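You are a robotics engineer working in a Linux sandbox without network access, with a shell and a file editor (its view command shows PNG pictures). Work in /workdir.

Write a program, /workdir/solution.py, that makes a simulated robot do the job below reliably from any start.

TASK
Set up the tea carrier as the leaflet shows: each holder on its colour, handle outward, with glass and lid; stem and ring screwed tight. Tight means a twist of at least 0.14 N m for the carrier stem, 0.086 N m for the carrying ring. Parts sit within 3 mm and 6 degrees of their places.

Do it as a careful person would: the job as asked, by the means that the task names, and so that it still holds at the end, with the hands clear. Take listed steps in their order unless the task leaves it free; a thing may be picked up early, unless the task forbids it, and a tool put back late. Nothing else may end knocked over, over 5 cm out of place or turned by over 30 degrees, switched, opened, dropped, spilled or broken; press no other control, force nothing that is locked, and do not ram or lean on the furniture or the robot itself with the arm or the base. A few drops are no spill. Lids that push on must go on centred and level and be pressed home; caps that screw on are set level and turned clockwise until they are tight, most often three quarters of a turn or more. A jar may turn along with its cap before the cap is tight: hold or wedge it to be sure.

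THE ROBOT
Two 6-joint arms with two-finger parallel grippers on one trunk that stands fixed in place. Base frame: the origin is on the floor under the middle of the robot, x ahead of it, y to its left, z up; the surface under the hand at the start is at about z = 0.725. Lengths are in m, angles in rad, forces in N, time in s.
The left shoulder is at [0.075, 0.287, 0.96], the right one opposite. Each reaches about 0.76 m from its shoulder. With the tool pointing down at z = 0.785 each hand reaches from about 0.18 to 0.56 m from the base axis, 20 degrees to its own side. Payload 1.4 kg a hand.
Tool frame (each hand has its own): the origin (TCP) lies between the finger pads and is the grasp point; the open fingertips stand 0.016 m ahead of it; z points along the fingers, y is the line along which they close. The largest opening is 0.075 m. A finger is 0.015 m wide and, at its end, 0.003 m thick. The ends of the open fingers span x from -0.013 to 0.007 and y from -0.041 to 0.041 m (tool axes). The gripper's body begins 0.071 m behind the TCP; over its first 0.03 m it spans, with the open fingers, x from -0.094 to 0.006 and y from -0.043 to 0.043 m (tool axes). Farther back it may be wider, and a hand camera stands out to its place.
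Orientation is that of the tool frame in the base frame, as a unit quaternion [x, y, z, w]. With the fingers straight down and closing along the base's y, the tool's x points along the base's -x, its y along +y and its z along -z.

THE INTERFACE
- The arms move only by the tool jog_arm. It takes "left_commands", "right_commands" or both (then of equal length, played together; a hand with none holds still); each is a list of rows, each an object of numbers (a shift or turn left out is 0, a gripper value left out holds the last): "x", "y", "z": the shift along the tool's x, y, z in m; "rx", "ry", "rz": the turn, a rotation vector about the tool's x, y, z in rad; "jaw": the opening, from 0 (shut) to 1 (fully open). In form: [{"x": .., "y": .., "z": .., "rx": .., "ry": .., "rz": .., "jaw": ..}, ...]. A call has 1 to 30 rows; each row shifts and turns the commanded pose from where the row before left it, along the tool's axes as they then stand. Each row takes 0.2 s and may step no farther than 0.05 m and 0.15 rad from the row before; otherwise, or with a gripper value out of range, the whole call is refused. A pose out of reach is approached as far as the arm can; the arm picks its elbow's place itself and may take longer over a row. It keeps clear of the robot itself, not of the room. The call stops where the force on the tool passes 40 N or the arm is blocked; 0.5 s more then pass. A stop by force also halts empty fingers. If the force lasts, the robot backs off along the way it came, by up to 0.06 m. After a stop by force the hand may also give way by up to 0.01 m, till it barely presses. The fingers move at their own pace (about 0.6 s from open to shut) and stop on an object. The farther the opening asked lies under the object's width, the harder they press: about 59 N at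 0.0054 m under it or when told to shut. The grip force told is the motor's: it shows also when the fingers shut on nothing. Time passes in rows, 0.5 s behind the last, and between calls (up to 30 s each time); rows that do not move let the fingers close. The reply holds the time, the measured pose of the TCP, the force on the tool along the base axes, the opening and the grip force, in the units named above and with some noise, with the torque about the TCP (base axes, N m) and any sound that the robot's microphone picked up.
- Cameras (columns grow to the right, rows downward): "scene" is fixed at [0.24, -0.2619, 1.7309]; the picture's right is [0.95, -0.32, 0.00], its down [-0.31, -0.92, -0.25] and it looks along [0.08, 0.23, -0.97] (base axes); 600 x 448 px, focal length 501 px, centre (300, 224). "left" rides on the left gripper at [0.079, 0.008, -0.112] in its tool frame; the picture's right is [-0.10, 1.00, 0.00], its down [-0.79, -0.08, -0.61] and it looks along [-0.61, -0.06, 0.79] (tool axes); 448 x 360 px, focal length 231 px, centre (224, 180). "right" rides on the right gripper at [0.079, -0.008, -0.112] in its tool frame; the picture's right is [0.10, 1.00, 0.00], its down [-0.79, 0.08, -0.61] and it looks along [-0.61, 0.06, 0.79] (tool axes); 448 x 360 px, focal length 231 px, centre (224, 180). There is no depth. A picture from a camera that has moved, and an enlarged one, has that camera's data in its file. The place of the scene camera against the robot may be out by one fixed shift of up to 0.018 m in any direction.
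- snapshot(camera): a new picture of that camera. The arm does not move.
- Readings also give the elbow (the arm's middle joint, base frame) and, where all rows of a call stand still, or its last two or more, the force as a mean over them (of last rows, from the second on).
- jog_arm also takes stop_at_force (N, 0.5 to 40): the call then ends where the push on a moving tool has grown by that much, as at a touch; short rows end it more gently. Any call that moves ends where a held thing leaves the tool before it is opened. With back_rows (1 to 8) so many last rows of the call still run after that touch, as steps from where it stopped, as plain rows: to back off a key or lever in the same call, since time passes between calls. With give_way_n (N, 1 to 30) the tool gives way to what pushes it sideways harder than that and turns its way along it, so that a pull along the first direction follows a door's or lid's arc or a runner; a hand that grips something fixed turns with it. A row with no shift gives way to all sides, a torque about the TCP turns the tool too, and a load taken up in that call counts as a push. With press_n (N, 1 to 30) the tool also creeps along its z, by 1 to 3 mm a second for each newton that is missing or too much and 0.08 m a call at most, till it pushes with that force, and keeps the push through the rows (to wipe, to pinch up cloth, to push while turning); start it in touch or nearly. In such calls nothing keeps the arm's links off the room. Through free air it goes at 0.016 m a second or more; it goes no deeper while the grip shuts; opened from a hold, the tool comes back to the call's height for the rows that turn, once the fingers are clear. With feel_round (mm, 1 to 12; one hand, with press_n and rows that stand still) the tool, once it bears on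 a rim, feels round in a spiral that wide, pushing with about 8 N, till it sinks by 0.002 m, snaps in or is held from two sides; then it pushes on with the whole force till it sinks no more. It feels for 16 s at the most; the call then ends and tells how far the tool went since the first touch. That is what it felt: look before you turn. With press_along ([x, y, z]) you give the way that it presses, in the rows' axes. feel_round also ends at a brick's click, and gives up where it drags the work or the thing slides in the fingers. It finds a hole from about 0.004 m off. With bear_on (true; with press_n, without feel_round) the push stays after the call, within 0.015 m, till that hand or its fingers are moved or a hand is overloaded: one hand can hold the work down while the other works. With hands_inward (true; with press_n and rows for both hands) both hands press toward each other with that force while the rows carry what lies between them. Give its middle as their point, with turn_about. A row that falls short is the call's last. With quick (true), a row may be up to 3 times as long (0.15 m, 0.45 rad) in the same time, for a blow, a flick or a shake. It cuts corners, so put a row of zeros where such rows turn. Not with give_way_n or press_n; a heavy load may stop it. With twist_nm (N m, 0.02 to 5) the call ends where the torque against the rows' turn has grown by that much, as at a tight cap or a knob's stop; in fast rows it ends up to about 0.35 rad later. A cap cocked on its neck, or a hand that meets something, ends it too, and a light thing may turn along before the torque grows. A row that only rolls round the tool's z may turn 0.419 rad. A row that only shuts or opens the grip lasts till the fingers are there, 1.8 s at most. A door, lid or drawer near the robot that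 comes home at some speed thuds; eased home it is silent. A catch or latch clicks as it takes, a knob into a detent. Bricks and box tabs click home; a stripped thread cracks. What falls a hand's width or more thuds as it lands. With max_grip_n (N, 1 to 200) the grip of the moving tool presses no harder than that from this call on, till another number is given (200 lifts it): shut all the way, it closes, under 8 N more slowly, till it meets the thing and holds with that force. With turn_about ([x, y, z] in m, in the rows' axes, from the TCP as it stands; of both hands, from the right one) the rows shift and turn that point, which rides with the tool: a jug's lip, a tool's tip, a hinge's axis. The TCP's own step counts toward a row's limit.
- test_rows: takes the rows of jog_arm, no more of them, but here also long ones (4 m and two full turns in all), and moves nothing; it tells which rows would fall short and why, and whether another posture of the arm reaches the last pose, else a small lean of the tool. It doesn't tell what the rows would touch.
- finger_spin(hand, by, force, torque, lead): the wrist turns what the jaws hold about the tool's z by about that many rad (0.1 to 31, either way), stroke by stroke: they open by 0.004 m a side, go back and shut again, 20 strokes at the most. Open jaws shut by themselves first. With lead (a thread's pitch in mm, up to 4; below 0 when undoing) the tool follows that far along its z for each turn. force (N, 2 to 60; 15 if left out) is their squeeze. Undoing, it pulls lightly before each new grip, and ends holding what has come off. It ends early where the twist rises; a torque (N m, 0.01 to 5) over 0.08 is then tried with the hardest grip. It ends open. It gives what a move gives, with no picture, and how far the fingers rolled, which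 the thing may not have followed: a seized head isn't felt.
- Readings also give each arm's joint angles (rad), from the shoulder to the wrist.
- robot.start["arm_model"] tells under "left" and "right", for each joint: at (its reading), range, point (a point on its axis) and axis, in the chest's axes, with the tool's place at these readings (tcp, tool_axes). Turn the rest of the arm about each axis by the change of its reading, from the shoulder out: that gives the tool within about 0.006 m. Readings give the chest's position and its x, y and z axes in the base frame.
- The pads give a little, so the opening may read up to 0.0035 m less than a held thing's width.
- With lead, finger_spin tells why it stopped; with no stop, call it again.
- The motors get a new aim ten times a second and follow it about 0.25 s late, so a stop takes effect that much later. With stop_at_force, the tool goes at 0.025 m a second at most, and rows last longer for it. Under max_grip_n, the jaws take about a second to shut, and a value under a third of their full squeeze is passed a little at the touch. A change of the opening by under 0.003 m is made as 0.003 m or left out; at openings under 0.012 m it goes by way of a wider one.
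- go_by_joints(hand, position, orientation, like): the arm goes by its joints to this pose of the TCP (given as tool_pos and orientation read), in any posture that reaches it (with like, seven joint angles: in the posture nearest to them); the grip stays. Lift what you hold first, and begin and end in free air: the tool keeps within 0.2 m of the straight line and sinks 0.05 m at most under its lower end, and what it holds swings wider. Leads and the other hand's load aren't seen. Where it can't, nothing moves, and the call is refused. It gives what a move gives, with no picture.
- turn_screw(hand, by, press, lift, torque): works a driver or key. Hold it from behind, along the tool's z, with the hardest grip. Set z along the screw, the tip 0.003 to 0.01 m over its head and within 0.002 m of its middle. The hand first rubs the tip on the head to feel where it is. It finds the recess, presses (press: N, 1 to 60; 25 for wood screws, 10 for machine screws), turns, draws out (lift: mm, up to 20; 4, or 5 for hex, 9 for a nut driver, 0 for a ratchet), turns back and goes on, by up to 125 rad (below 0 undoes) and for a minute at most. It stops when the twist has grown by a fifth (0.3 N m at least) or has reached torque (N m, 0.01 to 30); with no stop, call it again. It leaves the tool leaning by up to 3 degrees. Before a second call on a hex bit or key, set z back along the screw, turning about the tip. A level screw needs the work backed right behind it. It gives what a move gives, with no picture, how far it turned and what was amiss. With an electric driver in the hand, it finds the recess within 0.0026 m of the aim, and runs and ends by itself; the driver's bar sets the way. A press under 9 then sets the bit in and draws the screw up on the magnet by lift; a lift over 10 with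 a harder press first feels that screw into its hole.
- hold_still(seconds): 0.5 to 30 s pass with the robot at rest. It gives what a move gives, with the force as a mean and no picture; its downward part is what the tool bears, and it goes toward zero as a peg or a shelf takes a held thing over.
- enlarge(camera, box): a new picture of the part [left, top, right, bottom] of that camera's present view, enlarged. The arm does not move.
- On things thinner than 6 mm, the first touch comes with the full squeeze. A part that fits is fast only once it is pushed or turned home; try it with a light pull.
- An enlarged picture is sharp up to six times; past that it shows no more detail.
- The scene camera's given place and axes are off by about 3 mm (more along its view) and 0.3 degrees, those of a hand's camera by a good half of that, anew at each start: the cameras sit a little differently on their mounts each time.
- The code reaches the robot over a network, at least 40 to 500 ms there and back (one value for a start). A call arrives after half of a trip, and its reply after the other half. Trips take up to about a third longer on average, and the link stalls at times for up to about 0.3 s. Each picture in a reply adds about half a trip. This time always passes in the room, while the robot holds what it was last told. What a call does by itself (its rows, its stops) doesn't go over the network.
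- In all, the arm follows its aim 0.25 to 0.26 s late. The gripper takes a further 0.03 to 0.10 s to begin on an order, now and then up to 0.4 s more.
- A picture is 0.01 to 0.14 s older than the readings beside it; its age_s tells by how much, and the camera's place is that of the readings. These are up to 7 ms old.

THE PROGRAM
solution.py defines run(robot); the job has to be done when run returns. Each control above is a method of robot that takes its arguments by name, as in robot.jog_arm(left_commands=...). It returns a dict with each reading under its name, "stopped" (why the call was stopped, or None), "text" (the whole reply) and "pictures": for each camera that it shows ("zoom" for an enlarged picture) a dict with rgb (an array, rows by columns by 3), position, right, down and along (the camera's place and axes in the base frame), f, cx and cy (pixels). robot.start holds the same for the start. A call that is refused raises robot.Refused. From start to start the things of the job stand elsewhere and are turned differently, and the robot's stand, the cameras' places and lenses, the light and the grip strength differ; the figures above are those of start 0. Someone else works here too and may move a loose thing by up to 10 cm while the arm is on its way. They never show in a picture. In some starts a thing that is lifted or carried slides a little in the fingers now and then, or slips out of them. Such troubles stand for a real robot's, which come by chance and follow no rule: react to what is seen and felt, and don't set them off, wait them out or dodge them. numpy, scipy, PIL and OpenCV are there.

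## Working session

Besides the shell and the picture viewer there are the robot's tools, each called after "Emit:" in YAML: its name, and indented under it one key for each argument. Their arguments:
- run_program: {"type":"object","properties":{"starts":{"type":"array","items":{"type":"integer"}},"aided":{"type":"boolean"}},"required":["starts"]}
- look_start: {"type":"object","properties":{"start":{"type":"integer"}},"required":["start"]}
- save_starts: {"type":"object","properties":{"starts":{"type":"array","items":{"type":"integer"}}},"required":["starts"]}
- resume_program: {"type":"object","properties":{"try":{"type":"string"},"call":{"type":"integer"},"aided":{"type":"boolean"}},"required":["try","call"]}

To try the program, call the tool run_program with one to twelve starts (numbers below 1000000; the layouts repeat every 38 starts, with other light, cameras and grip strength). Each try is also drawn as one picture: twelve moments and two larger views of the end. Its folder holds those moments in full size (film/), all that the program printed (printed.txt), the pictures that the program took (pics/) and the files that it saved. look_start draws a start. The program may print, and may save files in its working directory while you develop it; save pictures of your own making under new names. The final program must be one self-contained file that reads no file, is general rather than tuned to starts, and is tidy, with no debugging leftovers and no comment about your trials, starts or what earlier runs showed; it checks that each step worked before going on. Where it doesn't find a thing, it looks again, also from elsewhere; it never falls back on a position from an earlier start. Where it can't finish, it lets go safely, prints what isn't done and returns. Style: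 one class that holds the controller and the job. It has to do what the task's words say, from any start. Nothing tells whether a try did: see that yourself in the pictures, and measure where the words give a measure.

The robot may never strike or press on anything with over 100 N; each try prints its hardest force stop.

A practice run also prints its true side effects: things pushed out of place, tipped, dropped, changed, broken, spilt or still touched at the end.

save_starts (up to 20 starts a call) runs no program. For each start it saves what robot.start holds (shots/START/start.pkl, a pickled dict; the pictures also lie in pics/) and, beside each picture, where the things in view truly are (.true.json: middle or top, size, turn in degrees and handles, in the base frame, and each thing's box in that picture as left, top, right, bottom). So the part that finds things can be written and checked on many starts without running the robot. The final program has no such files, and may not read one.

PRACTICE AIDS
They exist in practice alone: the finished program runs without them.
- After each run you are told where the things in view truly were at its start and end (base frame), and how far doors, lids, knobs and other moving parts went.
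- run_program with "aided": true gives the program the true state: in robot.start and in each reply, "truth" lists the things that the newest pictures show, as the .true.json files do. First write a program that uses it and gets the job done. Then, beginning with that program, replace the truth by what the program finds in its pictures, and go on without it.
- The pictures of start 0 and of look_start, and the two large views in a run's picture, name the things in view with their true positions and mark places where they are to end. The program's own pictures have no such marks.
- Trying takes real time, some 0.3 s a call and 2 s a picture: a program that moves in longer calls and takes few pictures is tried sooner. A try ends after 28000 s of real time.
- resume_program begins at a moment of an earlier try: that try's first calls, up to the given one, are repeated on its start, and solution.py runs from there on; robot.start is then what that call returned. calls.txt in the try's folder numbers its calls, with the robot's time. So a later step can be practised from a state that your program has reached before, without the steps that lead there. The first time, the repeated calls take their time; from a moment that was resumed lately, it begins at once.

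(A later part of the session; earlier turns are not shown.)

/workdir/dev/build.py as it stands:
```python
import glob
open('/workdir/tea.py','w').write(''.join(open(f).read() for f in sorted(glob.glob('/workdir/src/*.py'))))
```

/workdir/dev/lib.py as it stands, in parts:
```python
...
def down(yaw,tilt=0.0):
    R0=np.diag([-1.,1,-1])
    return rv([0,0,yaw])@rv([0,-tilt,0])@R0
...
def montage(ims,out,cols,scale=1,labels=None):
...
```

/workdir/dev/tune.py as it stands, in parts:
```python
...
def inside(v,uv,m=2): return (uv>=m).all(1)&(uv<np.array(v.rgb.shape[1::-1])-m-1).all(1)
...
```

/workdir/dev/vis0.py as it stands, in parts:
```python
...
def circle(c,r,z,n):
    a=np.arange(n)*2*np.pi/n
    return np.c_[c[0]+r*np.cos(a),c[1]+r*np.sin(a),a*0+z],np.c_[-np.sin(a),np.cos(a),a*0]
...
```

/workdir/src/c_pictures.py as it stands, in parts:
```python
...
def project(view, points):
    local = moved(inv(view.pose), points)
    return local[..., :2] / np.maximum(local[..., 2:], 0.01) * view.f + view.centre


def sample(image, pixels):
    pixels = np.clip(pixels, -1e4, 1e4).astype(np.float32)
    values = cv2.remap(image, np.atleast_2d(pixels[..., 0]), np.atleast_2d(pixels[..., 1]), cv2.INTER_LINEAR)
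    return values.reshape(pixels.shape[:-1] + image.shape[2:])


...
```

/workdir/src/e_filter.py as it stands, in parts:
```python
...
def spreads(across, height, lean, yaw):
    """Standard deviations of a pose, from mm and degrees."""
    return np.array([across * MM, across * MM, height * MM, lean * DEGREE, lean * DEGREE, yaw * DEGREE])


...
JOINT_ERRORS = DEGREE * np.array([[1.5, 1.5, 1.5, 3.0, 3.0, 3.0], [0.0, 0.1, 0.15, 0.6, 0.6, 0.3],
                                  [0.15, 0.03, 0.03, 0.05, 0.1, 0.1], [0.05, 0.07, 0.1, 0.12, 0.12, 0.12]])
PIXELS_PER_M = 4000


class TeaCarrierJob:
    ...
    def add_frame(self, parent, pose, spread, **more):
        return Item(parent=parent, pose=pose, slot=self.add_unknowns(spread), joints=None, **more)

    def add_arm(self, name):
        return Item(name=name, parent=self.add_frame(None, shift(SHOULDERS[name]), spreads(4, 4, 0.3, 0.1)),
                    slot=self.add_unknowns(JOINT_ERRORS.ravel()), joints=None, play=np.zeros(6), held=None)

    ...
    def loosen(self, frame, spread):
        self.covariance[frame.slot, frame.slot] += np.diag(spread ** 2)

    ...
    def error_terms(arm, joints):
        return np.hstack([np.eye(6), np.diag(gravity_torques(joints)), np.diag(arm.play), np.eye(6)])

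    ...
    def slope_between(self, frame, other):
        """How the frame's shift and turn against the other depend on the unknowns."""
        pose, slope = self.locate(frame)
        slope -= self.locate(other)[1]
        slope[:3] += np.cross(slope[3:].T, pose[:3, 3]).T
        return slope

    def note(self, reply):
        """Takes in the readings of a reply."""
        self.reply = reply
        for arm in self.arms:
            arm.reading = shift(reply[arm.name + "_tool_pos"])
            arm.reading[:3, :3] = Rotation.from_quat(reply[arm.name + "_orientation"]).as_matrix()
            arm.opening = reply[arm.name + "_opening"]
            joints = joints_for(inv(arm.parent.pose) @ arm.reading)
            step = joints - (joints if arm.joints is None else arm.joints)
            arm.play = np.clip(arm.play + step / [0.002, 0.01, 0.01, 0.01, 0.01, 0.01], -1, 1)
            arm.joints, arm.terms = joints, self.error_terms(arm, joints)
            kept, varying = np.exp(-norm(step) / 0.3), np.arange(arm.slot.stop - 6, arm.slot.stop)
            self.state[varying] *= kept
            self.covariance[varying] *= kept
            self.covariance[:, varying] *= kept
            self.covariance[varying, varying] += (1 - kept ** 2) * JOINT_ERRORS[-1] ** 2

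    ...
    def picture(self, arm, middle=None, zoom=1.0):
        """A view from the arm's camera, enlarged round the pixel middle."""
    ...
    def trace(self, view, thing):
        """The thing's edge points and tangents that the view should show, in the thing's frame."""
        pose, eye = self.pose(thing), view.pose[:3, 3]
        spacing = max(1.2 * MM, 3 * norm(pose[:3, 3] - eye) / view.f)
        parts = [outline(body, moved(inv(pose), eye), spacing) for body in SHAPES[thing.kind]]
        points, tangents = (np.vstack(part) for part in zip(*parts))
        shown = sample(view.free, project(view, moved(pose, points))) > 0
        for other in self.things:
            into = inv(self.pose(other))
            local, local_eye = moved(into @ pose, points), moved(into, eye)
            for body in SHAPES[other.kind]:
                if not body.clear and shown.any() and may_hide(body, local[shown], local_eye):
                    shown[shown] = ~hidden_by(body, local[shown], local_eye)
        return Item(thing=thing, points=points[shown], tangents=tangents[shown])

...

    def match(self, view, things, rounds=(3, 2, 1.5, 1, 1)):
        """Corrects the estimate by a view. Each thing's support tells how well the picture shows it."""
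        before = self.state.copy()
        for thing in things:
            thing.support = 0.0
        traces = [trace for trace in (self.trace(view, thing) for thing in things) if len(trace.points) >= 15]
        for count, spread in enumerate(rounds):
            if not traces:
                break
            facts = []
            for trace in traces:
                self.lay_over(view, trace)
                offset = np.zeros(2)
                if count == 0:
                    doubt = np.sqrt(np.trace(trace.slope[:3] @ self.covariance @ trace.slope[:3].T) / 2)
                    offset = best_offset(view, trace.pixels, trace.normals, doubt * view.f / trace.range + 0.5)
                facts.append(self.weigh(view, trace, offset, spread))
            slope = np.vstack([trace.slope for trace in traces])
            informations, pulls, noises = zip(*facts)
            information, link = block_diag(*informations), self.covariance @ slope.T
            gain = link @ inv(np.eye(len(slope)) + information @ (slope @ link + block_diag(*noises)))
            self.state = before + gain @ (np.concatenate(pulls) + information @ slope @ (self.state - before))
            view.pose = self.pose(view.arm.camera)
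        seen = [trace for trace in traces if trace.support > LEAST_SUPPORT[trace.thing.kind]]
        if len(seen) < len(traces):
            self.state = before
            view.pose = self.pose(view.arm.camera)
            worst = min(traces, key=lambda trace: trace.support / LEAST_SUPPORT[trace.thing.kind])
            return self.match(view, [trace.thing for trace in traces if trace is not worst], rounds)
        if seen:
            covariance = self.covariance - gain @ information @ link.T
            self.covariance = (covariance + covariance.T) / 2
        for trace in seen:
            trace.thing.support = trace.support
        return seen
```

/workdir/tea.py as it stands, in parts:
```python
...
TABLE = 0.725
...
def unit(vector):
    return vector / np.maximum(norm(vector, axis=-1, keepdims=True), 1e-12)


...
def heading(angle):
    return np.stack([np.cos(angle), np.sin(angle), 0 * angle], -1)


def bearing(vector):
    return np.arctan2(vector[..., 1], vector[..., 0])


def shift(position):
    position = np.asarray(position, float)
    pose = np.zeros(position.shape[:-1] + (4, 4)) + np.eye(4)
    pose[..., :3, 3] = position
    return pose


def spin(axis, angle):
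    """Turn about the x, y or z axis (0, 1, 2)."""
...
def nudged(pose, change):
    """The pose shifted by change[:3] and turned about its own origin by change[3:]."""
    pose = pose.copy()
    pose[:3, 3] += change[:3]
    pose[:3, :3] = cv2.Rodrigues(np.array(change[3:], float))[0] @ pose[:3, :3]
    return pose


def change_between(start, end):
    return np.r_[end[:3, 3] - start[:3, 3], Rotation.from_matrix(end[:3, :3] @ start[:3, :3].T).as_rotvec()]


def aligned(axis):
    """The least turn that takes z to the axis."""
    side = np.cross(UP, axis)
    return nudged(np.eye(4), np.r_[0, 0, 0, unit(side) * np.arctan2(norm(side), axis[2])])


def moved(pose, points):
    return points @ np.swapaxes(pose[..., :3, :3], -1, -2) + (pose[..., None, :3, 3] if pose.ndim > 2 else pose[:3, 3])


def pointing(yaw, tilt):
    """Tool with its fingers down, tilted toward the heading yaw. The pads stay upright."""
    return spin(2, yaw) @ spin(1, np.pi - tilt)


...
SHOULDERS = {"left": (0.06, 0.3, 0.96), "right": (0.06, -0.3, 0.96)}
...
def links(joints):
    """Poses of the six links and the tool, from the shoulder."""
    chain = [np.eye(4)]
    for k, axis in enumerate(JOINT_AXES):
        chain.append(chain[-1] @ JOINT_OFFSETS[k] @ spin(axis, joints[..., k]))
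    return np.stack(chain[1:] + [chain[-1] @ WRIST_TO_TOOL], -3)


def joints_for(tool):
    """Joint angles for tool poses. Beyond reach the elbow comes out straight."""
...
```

```bash
cd /workdir; sed -i 's/\[0.05, 0.07, 0.1, 0.12, 0.12, 0.12\]/[0.04, 0.05, 0.07, 0.08, 0.08, 0.08]/' src/e_filter.py
cat > src/d_room.py <<'E'
# ---------------------------------------------------------------- room to move

def upright(*steps):
    return [((0, 0, low), (0, 0, high), radius) for low, high, radius in steps]


# Cylinders (one end, other end, radius; mm) that enclose each thing.
SOLIDS = {
    "tray": upright((0, 12, 104), (12, 18, 4)),
    "holder": upright((0, 36, 24)) + [((30, -3, 22), (30, 3, 22), 13)],
    "glass": upright((0, 40, 21), (40, 78, 25.5)),
    "lid": upright((0, 9, 27), (9, 12, 17), (12, 27, 7)),
    "bowl": upright((0, 30, 28)),
    "cover": upright((0, 8, 28), (8, 20, 10)),
    "stem": upright((0, 30, 10), (30, 104, 5.5), (104, 117, 14.4), (117, 173, 4)),
    "ring": upright((0, 12, 11.2)) + [((0, -3, 33), (0, 3, 33), 19)],
    "block": upright((0, 38, 43)),
}


def gripper_balls(opening):
    """Balls (x, y, z, radius) that enclose the gripper and its camera, in the tool frame."""
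    finger = []
    for z in (16, 11, 5, -2, -10, -19, -29, -39, -50, -60):
        back = np.interp(z, (-60, -45, -25, 16), (-94, -60, -40, -13))
        for x in np.linspace(7, back, int((7 - back) / (14 - z / 2.5)) + 3):
            finger += [(x, opening / MM / 2 + y, z, 0) for y in (0, 3 + (16 - z) * 17 / 76)]
    body = [(x, y, -88, 17) for x, y in product((-80, -56, -32, -8), (-36, -12, 12, 36))]
    wrist = [(-44, 0, -125, 32), (-44, 0, -160, 32), (-44, 0, -200, 38), (-100, 0, -190, 42), (-80, 0, -120, 22)]
    camera = [(79, -12, -112, 15), (79, 12, -112, 15)] + [(x, 0, -112, 8) for x in (0, 15, 30, 45, 60)]
    return MM * np.vstack([finger, np.array(finger) * [1, -1, 1, 1], body, wrist, camera])


def surface_points(solids):
    points = []
    for start, end, radius in solids:
        start, end = MM * np.array(start), MM * np.array(end)
        rim = moved(aligned(unit(end - start)), MM * radius * heading(np.arange(0, 6.28, min(0.8, 10 / radius))))
        points += [rim + at for at in np.linspace(start, end, int(norm(end - start) / 0.02) + 2)]
    return np.vstack(points)


def distance_to(cylinders, points):
    """Distance from each point to the nearest cylinder (rows of both ends and the radius), negative inside."""
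    least = np.full(points.shape[:-1], 0.1)
    flat = points.reshape(-1, 3)
    for row in cylinders:
        middle, half, radius = (row[:3] + row[3:6]) / 2, (row[3:6] - row[:3]) / 2, row[6]
        offset = flat - middle
        square = np.einsum("ij,ij->i", offset, offset)
        near = np.flatnonzero(square < (np.hypot(norm(half), radius) + 0.1) ** 2)
        along = abs(offset[near] @ unit(half))
        side, end = np.sqrt(np.maximum(square[near] - along ** 2, 0)) - radius, along - norm(half)
        gap = np.where((side > 0) & (end > 0), np.hypot(side, end), np.maximum(side, end))
        least.flat[near] = np.minimum(least.flat[near], gap)
    return least


E
cat > src/f_moving.py <<'E'
    # ------------------------------------------------------------ moving

    def true_joints(self, arm, tool=None):
        """The arm's true joint angles, now or for tool poses."""
        if tool is None:
            return arm.joints + arm.terms @ self.state[arm.slot]
        return joints_for(inv(self.pose(arm.parent)) @ tool)

    def tool_at(self, arm, joints):
        return self.pose(arm.parent) @ links(joints)[..., -1, :, :]

    def limits(self, arm):
        offsets = self.state[arm.slot][:6]
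        return np.maximum(JOINT_LOW + offsets, JOINT_LOW - [1, 1, 0.1, 1, 1, 1]) + 0.035, JOINT_HIGH + offsets - 0.035

    def slack(self, arm, joints):
        """How far the joints are within their limits."""
        low, high = self.limits(arm)
        return np.minimum(joints - low, high - joints).min(-1)

    def cylinders(self, things):
        return [np.r_[moved(pose, MM * np.array([start, end])).ravel(), MM * radius]
                for pose, thing in ((self.pose(thing), thing) for thing in things) for start, end, radius in thing.solids]

    def standing(self, *but):
        return [thing for thing in self.things if all(thing is not other for other in but + tuple(a.held for a in self.arms))]

    def clearance(self, arm, joints, opening, obstacles, load=None):
        """Least gap between the arm, with its load, and the table or the obstacles, for each row of joints."""
        chain = self.pose(arm.parent) @ links(joints)
        balls = gripper_balls(opening)
        if load is not None:
            points = moved(self.pose(load, arm), surface_points(load.solids))
            balls = np.vstack([balls, np.c_[points, np.zeros(len(points))]])
        forearm = np.linspace(chain[:, 2, :3, 3], chain[:, 3, :3, 3], 7, axis=1)
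        points = np.concatenate([moved(chain[:, -1], balls[:, :3]), forearm], 1)
        gaps = np.minimum(distance_to(obstacles, points), points[..., 2] - TABLE)
        return (gaps - np.r_[balls[:, 3], [0.045] * 7]).min(1)

    def jog(self, arm, path, opening=None, still=1, **options):
        """Takes the arm through rows of true joint angles. Returns why it stopped, if it did."""
        aims = []
        for joints in path:
            read = joints - arm.terms @ self.state[arm.slot]
            aims.append(arm.parent.pose @ links(joints - self.error_terms(arm, read) @ self.state[arm.slot])[-1])
        rows = []
        for start, end in zip([arm.reading] + aims, aims):
            step = change_between(np.eye(4), inv(start) @ end)
            count = int(max(norm(step[:3]) / 0.048, norm(step[3:]) / 0.145)) + 1
            rows += [dict(zip(("x", "y", "z", "rx", "ry", "rz"), (step / count).tolist())) for _ in range(count)]
        rows += [{"x": 0.0} for _ in range(still)]
        if opening is not None:
            rows[0]["jaw"] = float(np.clip(opening / WIDEST, 0, 1))
        for first in range(0, len(rows), 30):
            self.note(self.robot.jog_arm(**{arm.name + "_commands": rows[first:first + 30]}, **options))
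            if self.reply["stopped"]:
                break
        return self.reply["stopped"]

    def line(self, arm, goal, step=0.015):
        """Joint rows along the straight line from where the tool is to the goal."""
        start = self.pose(arm)
        change = change_between(start, goal)
        count = int(max(norm(change[:3]) / step, norm(change[3:]) / 0.1)) + 1
        return self.true_joints(arm, np.array([nudged(start, change * (k + 1) / count) for k in range(count)]))

    def through(self, arm, stations):
        """Joint rows that pass the stations, evenly and with short steps of the tool."""
        rows = []
        for start, end in zip(stations, stations[1:]):
            tools = self.tool_at(arm, np.linspace(start, end, 5))
            length = norm(np.diff(tools[:, :3, 3], axis=0), axis=1).sum()
            rows += list(np.linspace(start, end, int(max(length / 0.025, abs(end - start).max() / 0.11)) + 2)[1:])
        return np.array(rows)

    def route(self, arm, goal):
        """The best of several ways to the goal's joint angles: up, across and down."""
        start, obstacles = self.true_joints(arm), self.cylinders(self.standing())
        ends = np.array([start, goal])
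        tools = self.tool_at(arm, ends)
        lowest = TABLE + self.clearance_below(arm, tools)
        inward = -heading(ends[:, 0])
        ways = [[start, goal]] if lowest.min() > TABLE + 0.1 or norm(np.diff(tools[:, :3, 3], axis=0)[0, :2]) < 0.04 else []
        for back, height in product((0, 0.06, 0.14), (0.1, 0.13, 0.2, 0.25)):
            raised = shift(np.outer(np.maximum(TABLE + height - lowest, 0), UP)) @ tools
            first, last = np.clip(self.true_joints(arm, raised), *self.limits(arm))
            drawn = np.clip(self.true_joints(arm, shift(back * inward) @ raised), *self.limits(arm))
            ways.append([start, first, *drawn[:2 * (back > 0)], last, goal])
        least = min(self.clearance(arm, ends, arm.opening, obstacles, arm.held).min() - 3 * MM, 0.02)
        best = None
        for way in ways:
            rows = self.through(arm, way)
            finer = np.vstack([rows, (rows[1:] + rows[:-1]) / 2])
            gaps = self.clearance(arm, finer, arm.opening, obstacles, arm.held)
            cost = (np.maximum(0.025 - gaps, 0) ** 2).sum() * 1e4 + 1e3 * max(least - gaps.min(), 0) + 0.02 * len(rows)
            if best is None or cost < best.cost:
                best = Item(cost=cost, rows=rows, gap=gaps.min())
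            if gaps.min() > max(least, 0.012):
                break
        if best.gap < min(least, 3 * MM):
            raise Trouble("no free way for the %s arm" % arm.name)
        return best.rows

    def clearance_below(self, arm, tools):
        """Height over the table of the lowest point of the gripper and its load."""
        points = gripper_balls(arm.opening)
        lowest = (moved(tools, points[:, :3])[..., 2] - points[:, 3]).min(-1)
        if arm.held:
            load = moved(self.pose(arm.held, arm), surface_points(arm.held.solids))
            lowest = np.minimum(lowest, moved(tools, load)[..., 2].min(-1))
        return lowest - TABLE

    def travel(self, arm, goal):
        """Goes to the goal's joint angles, once the other arm is out of the way."""
        for other in self.arms:
            if other is not arm:
                self.park(other)
        arm.parked = False
        if self.jog(arm, self.route(arm, goal)):
            raise Trouble("the %s arm was stopped on its way: %s" % (arm.name, self.reply["stopped"]))

    def park(self, arm):
        if not arm.parked:
            outward = np.sign(SHOULDERS[arm.name][1]) * 0.9
            rest = shift(SHOULDERS[arm.name] + 0.25 * heading(outward) + 0.06 * UP) @ pointing(outward, 0)
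            self.jog(arm, self.route(arm, self.true_joints(arm, rest)), still=0)
            arm.parked = True

    def vantages(self, arm, point, distances, lowest=0.1):
        """Postures from which the camera sees the point past the fingers, with the view's slant and length."""
        toward = bearing(point - SHOULDERS[arm.name])
        yaw, tilt, distance = np.array(list(product(toward + np.linspace(-1.8, 1.8, 13), np.arange(-0.45, 1, 0.15), distances))).T
        tools = pointing(yaw, tilt)
        sight = tools[:, :3, :3] @ SIGHT
        tools = shift(point - distance[:, None] * sight) @ tools @ shift(-arm.camera.pose[:3, 3])
        joints = self.true_joints(arm, tools)
        keep = (self.slack(arm, joints) > 0.05) & (self.clearance_below(arm, tools) > lowest)
        if keep.any():
            keep[keep] = self.clearance(arm, joints[keep], arm.opening, self.cylinders(self.standing()), arm.held) > 0.025
        return Item(joints=joints[keep], tools=tools[keep], sight=sight[keep], slant=np.arccos(-sight[keep, 2]), distance=distance[keep])

    def look_at(self, arm, point, breadth):
        """A view, from where the arm is, that shows about that breadth round the point."""
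        whole = Item(pose=self.pose(arm.camera), f=arm.lens.f, centre=arm.lens.centre)
        pixels = project(whole, point + breadth / 2 * np.r_[np.eye(3), -np.eye(3)])
        zoom = min((arm.lens.size / np.ptp(pixels, axis=0)).min(), 6)
        return self.picture(arm, (pixels.min(0) + pixels.max(0)) / 2, zoom)

E
cat > src/g_survey.py <<'E'
    # ------------------------------------------------------------ finding things

    def add_thing(self, kind, pose, spread, **more):
        thing = self.add_frame(None, pose, spread, kind=kind, solids=SOLIDS[kind], support=0.0, **more)
        self.things.append(thing)
        return thing

    def overview(self, arm, point):
        """A view from high above of the table round the point."""
        options = self.vantages(arm, point, (0.33, 0.38, 0.43, 0.5), lowest=0.22)
        cost = options.slant + 0.3 * abs(options.joints[:, 5]) + 3 * options.distance + 99 * (options.tools[:, 0, 3] > 0.5)
        if not len(cost) or cost.min() > 99:
            return None
        self.travel(arm, options.joints[cost.argmin()])
        whole = Item(pose=self.pose(arm.camera), f=arm.lens.f, centre=arm.lens.centre)
        return self.picture(arm, project(whole, point), 2)

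    def find_tray(self, arm):
        """Finds the tray by its red, green and blue sockets, and corrects the arm's estimate on it."""
        spots = [(0.4, 0), (0.28, 0), (0.52, 0), (0.4, -0.2), (0.4, 0.2), (0.25, -0.2), (0.25, 0.2)]
        for x, y in ([self.pose(self.tray)[:2, 3]] if self.tray else []) + spots:
            view = self.overview(arm, np.array([x, y, TABLE]))
            pose = view and tray_by_colour(view)
            if pose is None:
                continue
            guess = self.add_thing("tray", pose, spreads(3, 0.3, 0.1, 3))
            self.things = [thing for thing in self.things if thing is not self.tray]
            state, covariance = self.state.copy(), self.covariance.copy()
            self.loosen(guess, spreads(30, 0, 0, 0))
            if self.match(view, [guess], (8, 6, 4, 3, 2, 1.5, 1, 1), reach=4):
                self.tray = guess
                return
            self.things.remove(guess)
        raise Trouble("the tray was not found")

    def calibrate(self, arm):
        """Looks at the tray from postures as different as can be."""
        visited, good = [self.true_joints(arm)], 0
        while good < 7:
            if len(visited) > 14:
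                raise Trouble("the %s camera does not show the tray" % arm.name)
            middle = self.pose(self.tray)[:3, 3]
            options = self.vantages(arm, middle, (0.3, 0.34, 0.4), lowest=0.21)
            apart = norm((options.joints[:, None] - visited) * [2, 1, 1, 1, 2, 0.6], axis=2).min(1)
            apart -= 2 * np.maximum(apart - 0.4 - 0.4 * good, 0) + 9 * (options.tools[:, 0, 3] > 0.5) + 9 * (options.slant > 0.8)
            visited.append(options.joints[apart.argmax()])
            self.travel(arm, visited[-1])
            good += len(self.match(self.look_at(arm, middle, 0.25), [self.tray], (8, 6, 4, 3, 2, 1.5, 1, 1)))

E
cat >> src/c_pictures.py <<'E'
def level_grid(low, high, cell, height):
    x, y = np.meshgrid(np.arange(low[0], high[0], cell), np.arange(low[1], high[1], cell))
    return np.dstack([x, y, np.full(x.shape, TABLE + height)])


def tray_by_colour(view):
    """The tray's rough pose, from the triangle of its red, green and blue sockets."""
    cell = 3 * MM
    grid = level_grid((0.05, -0.5), (0.75, 0.5), cell, 8 * MM)
    pixels = project(view, grid)
    tone = sample(view.tone, pixels) * sample(view.free, pixels)[..., None]
    purity = (tone - np.maximum(np.roll(tone, 1, 2), np.roll(tone, 2, 2))) / (tone + 0.1)
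    purity = cv2.blur(np.clip(purity / np.float32([0.35, 0.22, 0.25]), 0, 1), (15, 15))
    best = Item(score=0.45, pose=None)
    for yaw in np.arange(0, 360, 3) * DEGREE:
        steps = np.round((spin(2, yaw) @ SOCKETS[[0, 2, 3]])[:, 1::-1, 3] / cell).astype(int)
        seen = np.array([np.roll(purity[..., k], -step, (0, 1)) for k, step in enumerate(steps)])
        score = (seen.min(0) + seen.mean(0)) / 2 * (seen.min(0) > 0.4)
        if score.max() > best.score:
            best = Item(score=score.max(), pose=shift(grid.reshape(-1, 3)[score.argmax()] - 8 * MM * UP) @ spin(2, yaw))
    return best.pose


E
python - <<'E'
import re
p='/workdir/src/e_filter.py';s=open(p).read()
s=s.replace('''PIXELS_PER_M = 4000
''','''WIDEST = 0.075
SIGHT = np.array([-np.sin(0.28), 0, np.cos(0.28)])


class Trouble(Exception):
    """A step did not work."""
''')
s=s.replace("play=np.zeros(6), held=None)","play=np.zeros(6), held=None, parked=False)")
s=s.replace("rounds=(3, 2, 1.5, 1, 1)):","rounds=(3, 2, 1.5, 1, 1), reach=60):")
s=s.replace("doubt * view.f / trace.range + 0.5)","min(doubt * view.f / trace.range + 0.5, reach))")
s=s.replace("if trace is not worst], rounds)","if trace is not worst], rounds, reach)")
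s=s.replace("for body in SHAPES[other.kind]:","for body in SHAPES.get(other.kind, ()):")
open(p,'w').write(s)
E
```

```text
(no output)
```

```bash
cd /workdir; python - <<'E'
p='/workdir/src/e_filter.py';s=open(p).read()
s=s.replace('''

class Trouble(Exception):
    """A step did not work."""
''','')
s=s.replace("rounds=(3, 2, 1.5, 1, 1), reach=60):","rounds=(3, 2, 1.5, 1, 1)):")
s=s.replace("min(doubt * view.f / trace.range + 0.5, reach))","doubt * view.f / trace.range + 0.5)")
s=s.replace("rounds, reach)","rounds)")
s=s.replace('''    def note(self, reply):''','''    def suggest(self, frame, other, pose, spread):
        """Corrects the estimate by word that the frame, as judged from the other, has this pose in the room."""
        slope = self.slope_between(frame, other)
        link = self.covariance @ slope.T
        gain = link @ inv(slope @ link + np.diag(spread ** 2))
        self.state += gain @ change_between(self.pose(frame), pose)
        self.covariance -= gain @ link.T

    def note(self, reply):''')
open(p,'w').write(s)
p='/workdir/src/g_survey.py';s=open(p).read()
a=s.index('            guess = self.add_thing("tray"');b=s.index('        raise Trouble("the tray was not')
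s=s[:a]+'''            tray = self.tray or self.add_thing("tray", pose, spreads(30, 0.2, 0.1, 10))
            saved = self.state.copy(), self.covariance.copy()
            self.suggest(tray, arm.camera, pose, spreads(4, 20, 10, 4))
            view.pose = self.pose(arm.camera)
            if self.match(view, [tray], ROUGH):
                self.tray = tray
                return
            self.state, self.covariance = saved
            self.things = [self.tray] if self.tray else []
'''+s[b:]
s=s.replace("(8, 6, 4, 3, 2, 1.5, 1, 1)","ROUGH")
open(p,'w').write(s)
p='/workdir/src/e_filter.py';s=open(p).read()
s=s.replace("WIDEST = 0.075\n","WIDEST = 0.075\nROUGH, FINE = (8, 6, 4, 3, 2, 1.5, 1, 1), (3, 2, 1.5, 1, 1)\n").replace("rounds=(3, 2, 1.5, 1, 1)","rounds=FINE")
open(p,'w').write(s)
E
sed -i 's/Trouble/RuntimeError/g' src/*.py
cat > src/z_end.py <<'E'

def run(robot):
    TeaCarrierJob(robot).run()
E
cat > dev/wrap.py <<'E'
"""Development wrapper: logs, overlays, checkpoints."""
import sys,pickle,time,os,traceback
sys.path[:0]=['/workdir']
import tea
from tea import *
np.set_printoptions(precision=2,suppress=True,linewidth=200)
class Counter:
    def __init__(s,robot,n=0): s.robot=robot;s.n=n;s.start=robot.start;s.Refused=robot.Refused
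    def __getattr__(s,name):
        f=getattr(s.robot,name)
        def call(**k):
            r=f(**k);s.n+=1;return r
        return call
def overlay(J,view,things,k=2):
    im=cv2.resize(view.rgb,None,fx=k,fy=k,interpolation=cv2.INTER_CUBIC)
    for th in things:
        tr=J.trace(view,th)
        if len(tr.points):
            for u in (project(view,moved(J.pose(th),tr.points))+.5)*k-.5:
                cv2.circle(im,tuple((u*16).round().astype(int)),12,(0,255,255) if th.support else (255,0,255),-1,cv2.LINE_AA,4)
    return im
def brief(T): return '%s %s'%(np.round((T[:3,3])*1000,1),np.round(np.degrees(Rotation.from_matrix(T[:3,:3]).as_rotvec()),1))
class Dev(TeaCarrierJob):
    depth=0;n=0;keep=True
    def say(s,*a):
        with open('log.txt','a') as f: print('%d t%.0f'%(s.robot.n,s.reply['t']),*a,file=f)
    def make_view(s,arm,picture):
        v=super().make_view(arm,picture);v.rgb=np.asarray(picture['rgb']);v.picture={k:x for k,x in picture.items()};v.call=s.robot.n
        if s.keep:
            os.makedirs('views',exist_ok=True);pic=dict(v.picture);pic['rgb']=cv2.imencode('.png',v.rgb)[1]
            d=s.frozen();d['covariance']=d['covariance'].astype(np.float32)
            pickle.dump((d,s.arms.index(arm) if 0 else arm.name,pic),open('views/%04d.pkl'%v.call,'wb'))
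        return v
    def frozen(s):
        d={k:v for k,v in s.__dict__.items() if k not in('robot','views')};d['reply']={k:v for k,v in s.reply.items() if k not in('pictures','truth','arm_model')};return d
    def match(s,view,things,*a,**k):
        if s.depth: return super().match(view,things,*a,**k)
        pre=[s.pose(t,view.arm.camera) for t in things];s.depth=1
        try: seen=super().match(view,things,*a,**k)
        finally: s.depth=0
        s.say('match',view.call,' '.join('%s:%.2f %s'%(t.kind,t.support,np.round(view.pose[:3,:3]@(s.pose(t,view.arm.camera)-p)[:3,3]*1000,1)) for t,p in zip(things,pre)))
        if s.keep:
            os.makedirs('over',exist_ok=True);im=overlay(s,view,things);cv2.imwrite('over/%04d.jpg'%view.call,im[...,::-1],[1,85])
        return seen
    def checkpoint(s,name):
        d=s.frozen();d['calls']=s.robot.n;pickle.dump(d,open('cp_%s.pkl'%name,'wb'));s.say('CHECKPOINT',name)
    @classmethod
    def thaw(cls,d,robot=None):
        if isinstance(d,str): d=pickle.load(open(d,'rb'))
        J=cls.__new__(cls);J.__dict__.update(d);J.covariance=J.covariance.astype(float)
        J.robot=Counter(robot,d['calls']) if robot else Item(n=0)
        if robot and 'left_tool_pos' in robot.start: J.note(robot.start)
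        if not robot: J.keep=False;J.say=lambda *a:print(*a)
        return J
def load_view(path,cls=Dev):
    d,name,pic=pickle.load(open(path,'rb'));J=cls.thaw(d);pic['rgb']=cv2.imdecode(pic['rgb'],1)
    return J,J.make_view([a for a in J.arms if a.name==name][0],pic)
E
cat > solution.py <<'E'
import sys
sys.path.insert(0,'/workdir/dev')
from wrap import *
def run(robot):
    J=Dev(Counter(robot));t0=time.time()
    robot.jog_arm(left_commands=[{'jaw':0.0}],right_commands=[{'jaw':0.0}]);J.robot.n+=1
    J.note(J.robot.jog_arm(left_commands=[{'z':-0.03}],right_commands=[{'z':-0.03}]))
    views=[]
    for arm in J.arms:
        J.find_tray(arm);J.calibrate(arm)
        J.say(arm.name,np.degrees(J.state[arm.slot][:6]),brief(J.pose(J.tray)))
        side=np.sign(SHOULDERS[arm.name][1])
        for k,y in enumerate((0.1,0.3,0.5)):
            for x in (0.22,0.39,0.56,0.73)[::1-2*(k%2)]:
                v=J.overview(arm,np.array([x,side*(y-0.015),TABLE]))
                J.say('overview',x,y,v is not None and brief(J.pose(arm)))
                if v: views.append(v.call)
    J.survey_calls=views;J.checkpoint('survey');print(time.time()-t0,J.robot.n,brief(J.pose(J.tray)))
E
python dev/build.py; python -c "import tea"
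```

```text
(no output)
```

Emit:
run_program:
  starts: [0]

```text
start 0: the program ran to its end; ended at 135 s after 86 calls; force stops 0; side effects: none; picture: runs/010_start0/film.png
truly, at the start (base frame, m): tea carrier middle [0.353, -0.038, 0.734], turned -88.0 degrees; red glass holder middle [0.353, 0.121, 0.743], turned 10.0 degrees; small tea glass middle [0.27, -0.189, 0.764], turned 178.0 degrees; tea lid middle [0.532, 0.116, 0.738], turned -100.0 degrees; yellow glass holder middle [0.262, 0.233, 0.743], turned -62.0 degrees; small tea glass middle [0.37, -0.218, 0.764], turned -23.0 degrees; tea lid middle [0.55, 0.029, 0.738], turned -92.0 degrees; green glass holder middle [0.26, 0.137, 0.743], turned 39.0 degrees; small tea glass middle [0.555, -0.125, 0.764], turned -89.0 degrees; tea lid middle [0.559, -0.054, 0.738], turned -92.0 degrees; blue glass holder middle [0.447, 0.129, 0.743], turned 57.0 degrees; small tea glass middle [0.273, -0.349, 0.764], turned 144.0 degrees; tea lid middle [0.554, -0.231, 0.738], turned 62.0 degrees; white glass holder middle [0.354, 0.214, 0.743], turned 60.0 degrees; small tea glass middle [0.35, -0.295, 0.764], turned -90.0 degrees; tea lid middle [0.254, -0.263, 0.738], turned 2.0 degrees
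truly, at the end (base frame, m): tea carrier middle [0.353, -0.038, 0.734], turned -88.0 degrees; red glass holder middle [0.353, 0.121, 0.743], turned 10.0 degrees; small tea glass middle [0.27, -0.189, 0.764], turned 178.0 degrees; tea lid middle [0.532, 0.116, 0.738], turned -100.0 degrees; yellow glass holder middle [0.262, 0.233, 0.743], turned -62.0 degrees; small tea glass middle [0.37, -0.218, 0.764], turned -23.0 degrees; tea lid middle [0.55, 0.029, 0.738], turned -92.0 degrees; green glass holder middle [0.26, 0.137, 0.743], turned 39.0 degrees; small tea glass middle [0.555, -0.125, 0.764], turned -89.0 degrees; tea lid middle [0.559, -0.054, 0.738], turned -92.0 degrees; blue glass holder middle [0.447, 0.129, 0.743], turned 57.0 degrees; small tea glass middle [0.273, -0.349, 0.764], turned 144.0 degrees; tea lid middle [0.554, -0.231, 0.738], turned 62.0 degrees; white glass holder middle [0.354, 0.214, 0.743], turned 60.0 degrees; small tea glass middle [0.35, -0.295, 0.764], turned -90.0 degrees; tea lid middle [0.254, -0.263, 0.738], turned 2.0 degrees
105.89243626594543 86 [346.5 -35.8 725. ] [  -0.1    0.  -177.4]
```

```bash
cd /workdir; cat runs/010_start0/log.txt; cat > dev/mv.py <<'E'
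import sys,glob,os
sys.path.insert(0,'/workdir/dev')
from wrap import *
from lib import montage
run=glob.glob('/workdir/runs/%s*'%sys.argv[1])[0];cols=int(sys.argv[2]);scale=float(sys.argv[3]);ims=[];lab=[]
for a in sys.argv[4:]:
    raw=a.startswith('r');a=a.lstrip('r');lo,hi=(a.split('-')*2)[:2]
    for n in range(int(lo),int(hi)+1):
        f='%s/over/%04d.jpg'%(run,n);g='%s/views/%04d.pkl'%(run,n)
        if os.path.exists(f) and not raw: ims.append(cv2.imread(f)[...,::-1])
        elif os.path.exists(g): ims.append(cv2.resize(cv2.imdecode(pickle.load(open(g,'rb'))[2]['rgb'],1),None,fx=2,fy=2,interpolation=cv2.INTER_CUBIC))
        else: continue
        lab.append(n)
montage(ims,'/workdir/dev/m.png',cols,scale/2,lab)
E
python dev/mv.py 010 6 0.6 1-90
```

```text
5 t9 match 5 tray:0.53 [-4.3  2.9  4.7]
7 t11 match 7 tray:0.59 [-0.9 -3.1  3.4]
9 t14 match 9 tray:0.72 [ 0.4 -0.5  2.3]
11 t18 match 11 tray:0.69 [-0.4  1.   0.8]
13 t21 match 13 tray:0.70 [-1.3  0.1  3.4]
16 t29 match 16 tray:0.73 [1.4 1.  0.7]
18 t34 match 18 tray:0.72 [ 0.2  0.6 -0.1]
20 t36 match 20 tray:0.71 [-1.1  0.  -0.6]
20 t36 left [-0.36 -0.26 -0.04  3.07  0.44 -1.11] [341.2 -39.2 725. ] [  -0.1   -0.  -178.2]
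22 t38 overview 0.22 0.1 [220.6  73.  978.4] [ -77.7 -154.    -4.7]
24 t41 overview 0.39 0.1 [362.2  90.4 979. ] [ 51.3 172.3   0.2]
26 t43 overview 0.56 0.1 [440.2 128.4 996.9] [ 33.1 160.7  -4.3]
28 t45 overview 0.73 0.1 [483.4 153.9 996.8] [ 22.7 143.7  -7.2]
30 t47 overview 0.73 0.3 [473.8 283.8 994.1] [  1.5 145.6  -0.6]
32 t50 overview 0.56 0.3 [495.4 281.6 976.4] [  1.7 170.5  -0.2]
34 t53 overview 0.39 0.3 [364.  278.8 977.4] [  -4.  -179.3    0.1]
36 t55 overview 0.22 0.3 [231.8 275.  978.6] [  -8.1 -171.5   -0.5]
38 t58 overview 0.22 0.5 [231.8 485.9 978.1] [  70.8 -156.9    4.9]
40 t60 overview 0.39 0.5 [371.7 468.8 979.7] [-46.4 173.6  -0.3]
42 t62 overview 0.56 0.5 [443.8 430.6 994.9] [-28.8 161.4   3.5]
44 t64 overview 0.73 0.5 [485.7 410.2 997.4] [-19.7 144.6   6.3]
47 t73 match 47 tray:0.71 [ 0.2  0.3 -2.3]
49 t75 match 49 tray:0.67 [ 1.4  0.8 -0.4]
51 t78 match 51 tray:0.68 [2.4 1.  1. ]
53 t82 match 53 tray:0.64 [-2.5 -0.3 -2.2]
55 t86 match 55 tray:0.68 [ 0.1 -1.4  1.1]
57 t89 match 57 tray:0.64 [0.4 0.6 0.4]
59 t96 match 59 tray:0.68 [-0.1  1.8  0.5]
62 t104 match 62 tray:0.68 [0.4 1.2 0.2]
62 t104 right [ 0.1   0.11 -0.52  1.68  0.39  0.34] [346.5 -35.8 725. ] [  -0.1    0.  -177.4]
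64 t109 overview 0.22 0.1 [219.5 -70.9 977.4] [ 100.7 -140.7    7.5]
66 t111 overview 0.39 0.1 [364.6 -95.5 979.8] [-51.3 172.   -0.2]
68 t113 overview 0.56 0.1 [ 437.4 -128.   996.8] [-33.  160.5   4.9]
70 t115 overview 0.73 0.1 [ 484.9 -156.6  995.1] [-22.3 144.2   7.1]
72 t118 overview 0.73 0.3 [ 471.8 -283.2  992.9] [ -1.6 145.4   0.4]
74 t120 overview 0.56 0.3 [ 498.2 -280.7  974.3] [ -2.3 170.6   0.2]
76 t123 overview 0.39 0.3 [ 363.5 -278.6  975.9] [   4.1 -179.1    0.1]
78 t125 overview 0.22 0.3 [ 232.2 -277.1  978.3] [   8.  -171.7    0.5]
80 t128 overview 0.22 0.5 [ 231.7 -489.5  976. ] [ -71.2 -156.7   -5.4]
82 t131 overview 0.39 0.5 [ 371.2 -465.2  977.2] [ -45.9 -174.    -0.3]
84 t133 overview 0.56 0.5 [ 442.3 -434.4  996.9] [ 29.1 161.2  -4.2]
86 t135 overview 0.73 0.5 [ 486.5 -410.9  997.1] [ 19.2 144.4  -6. ]
86 t135 CHECKPOINT survey
```

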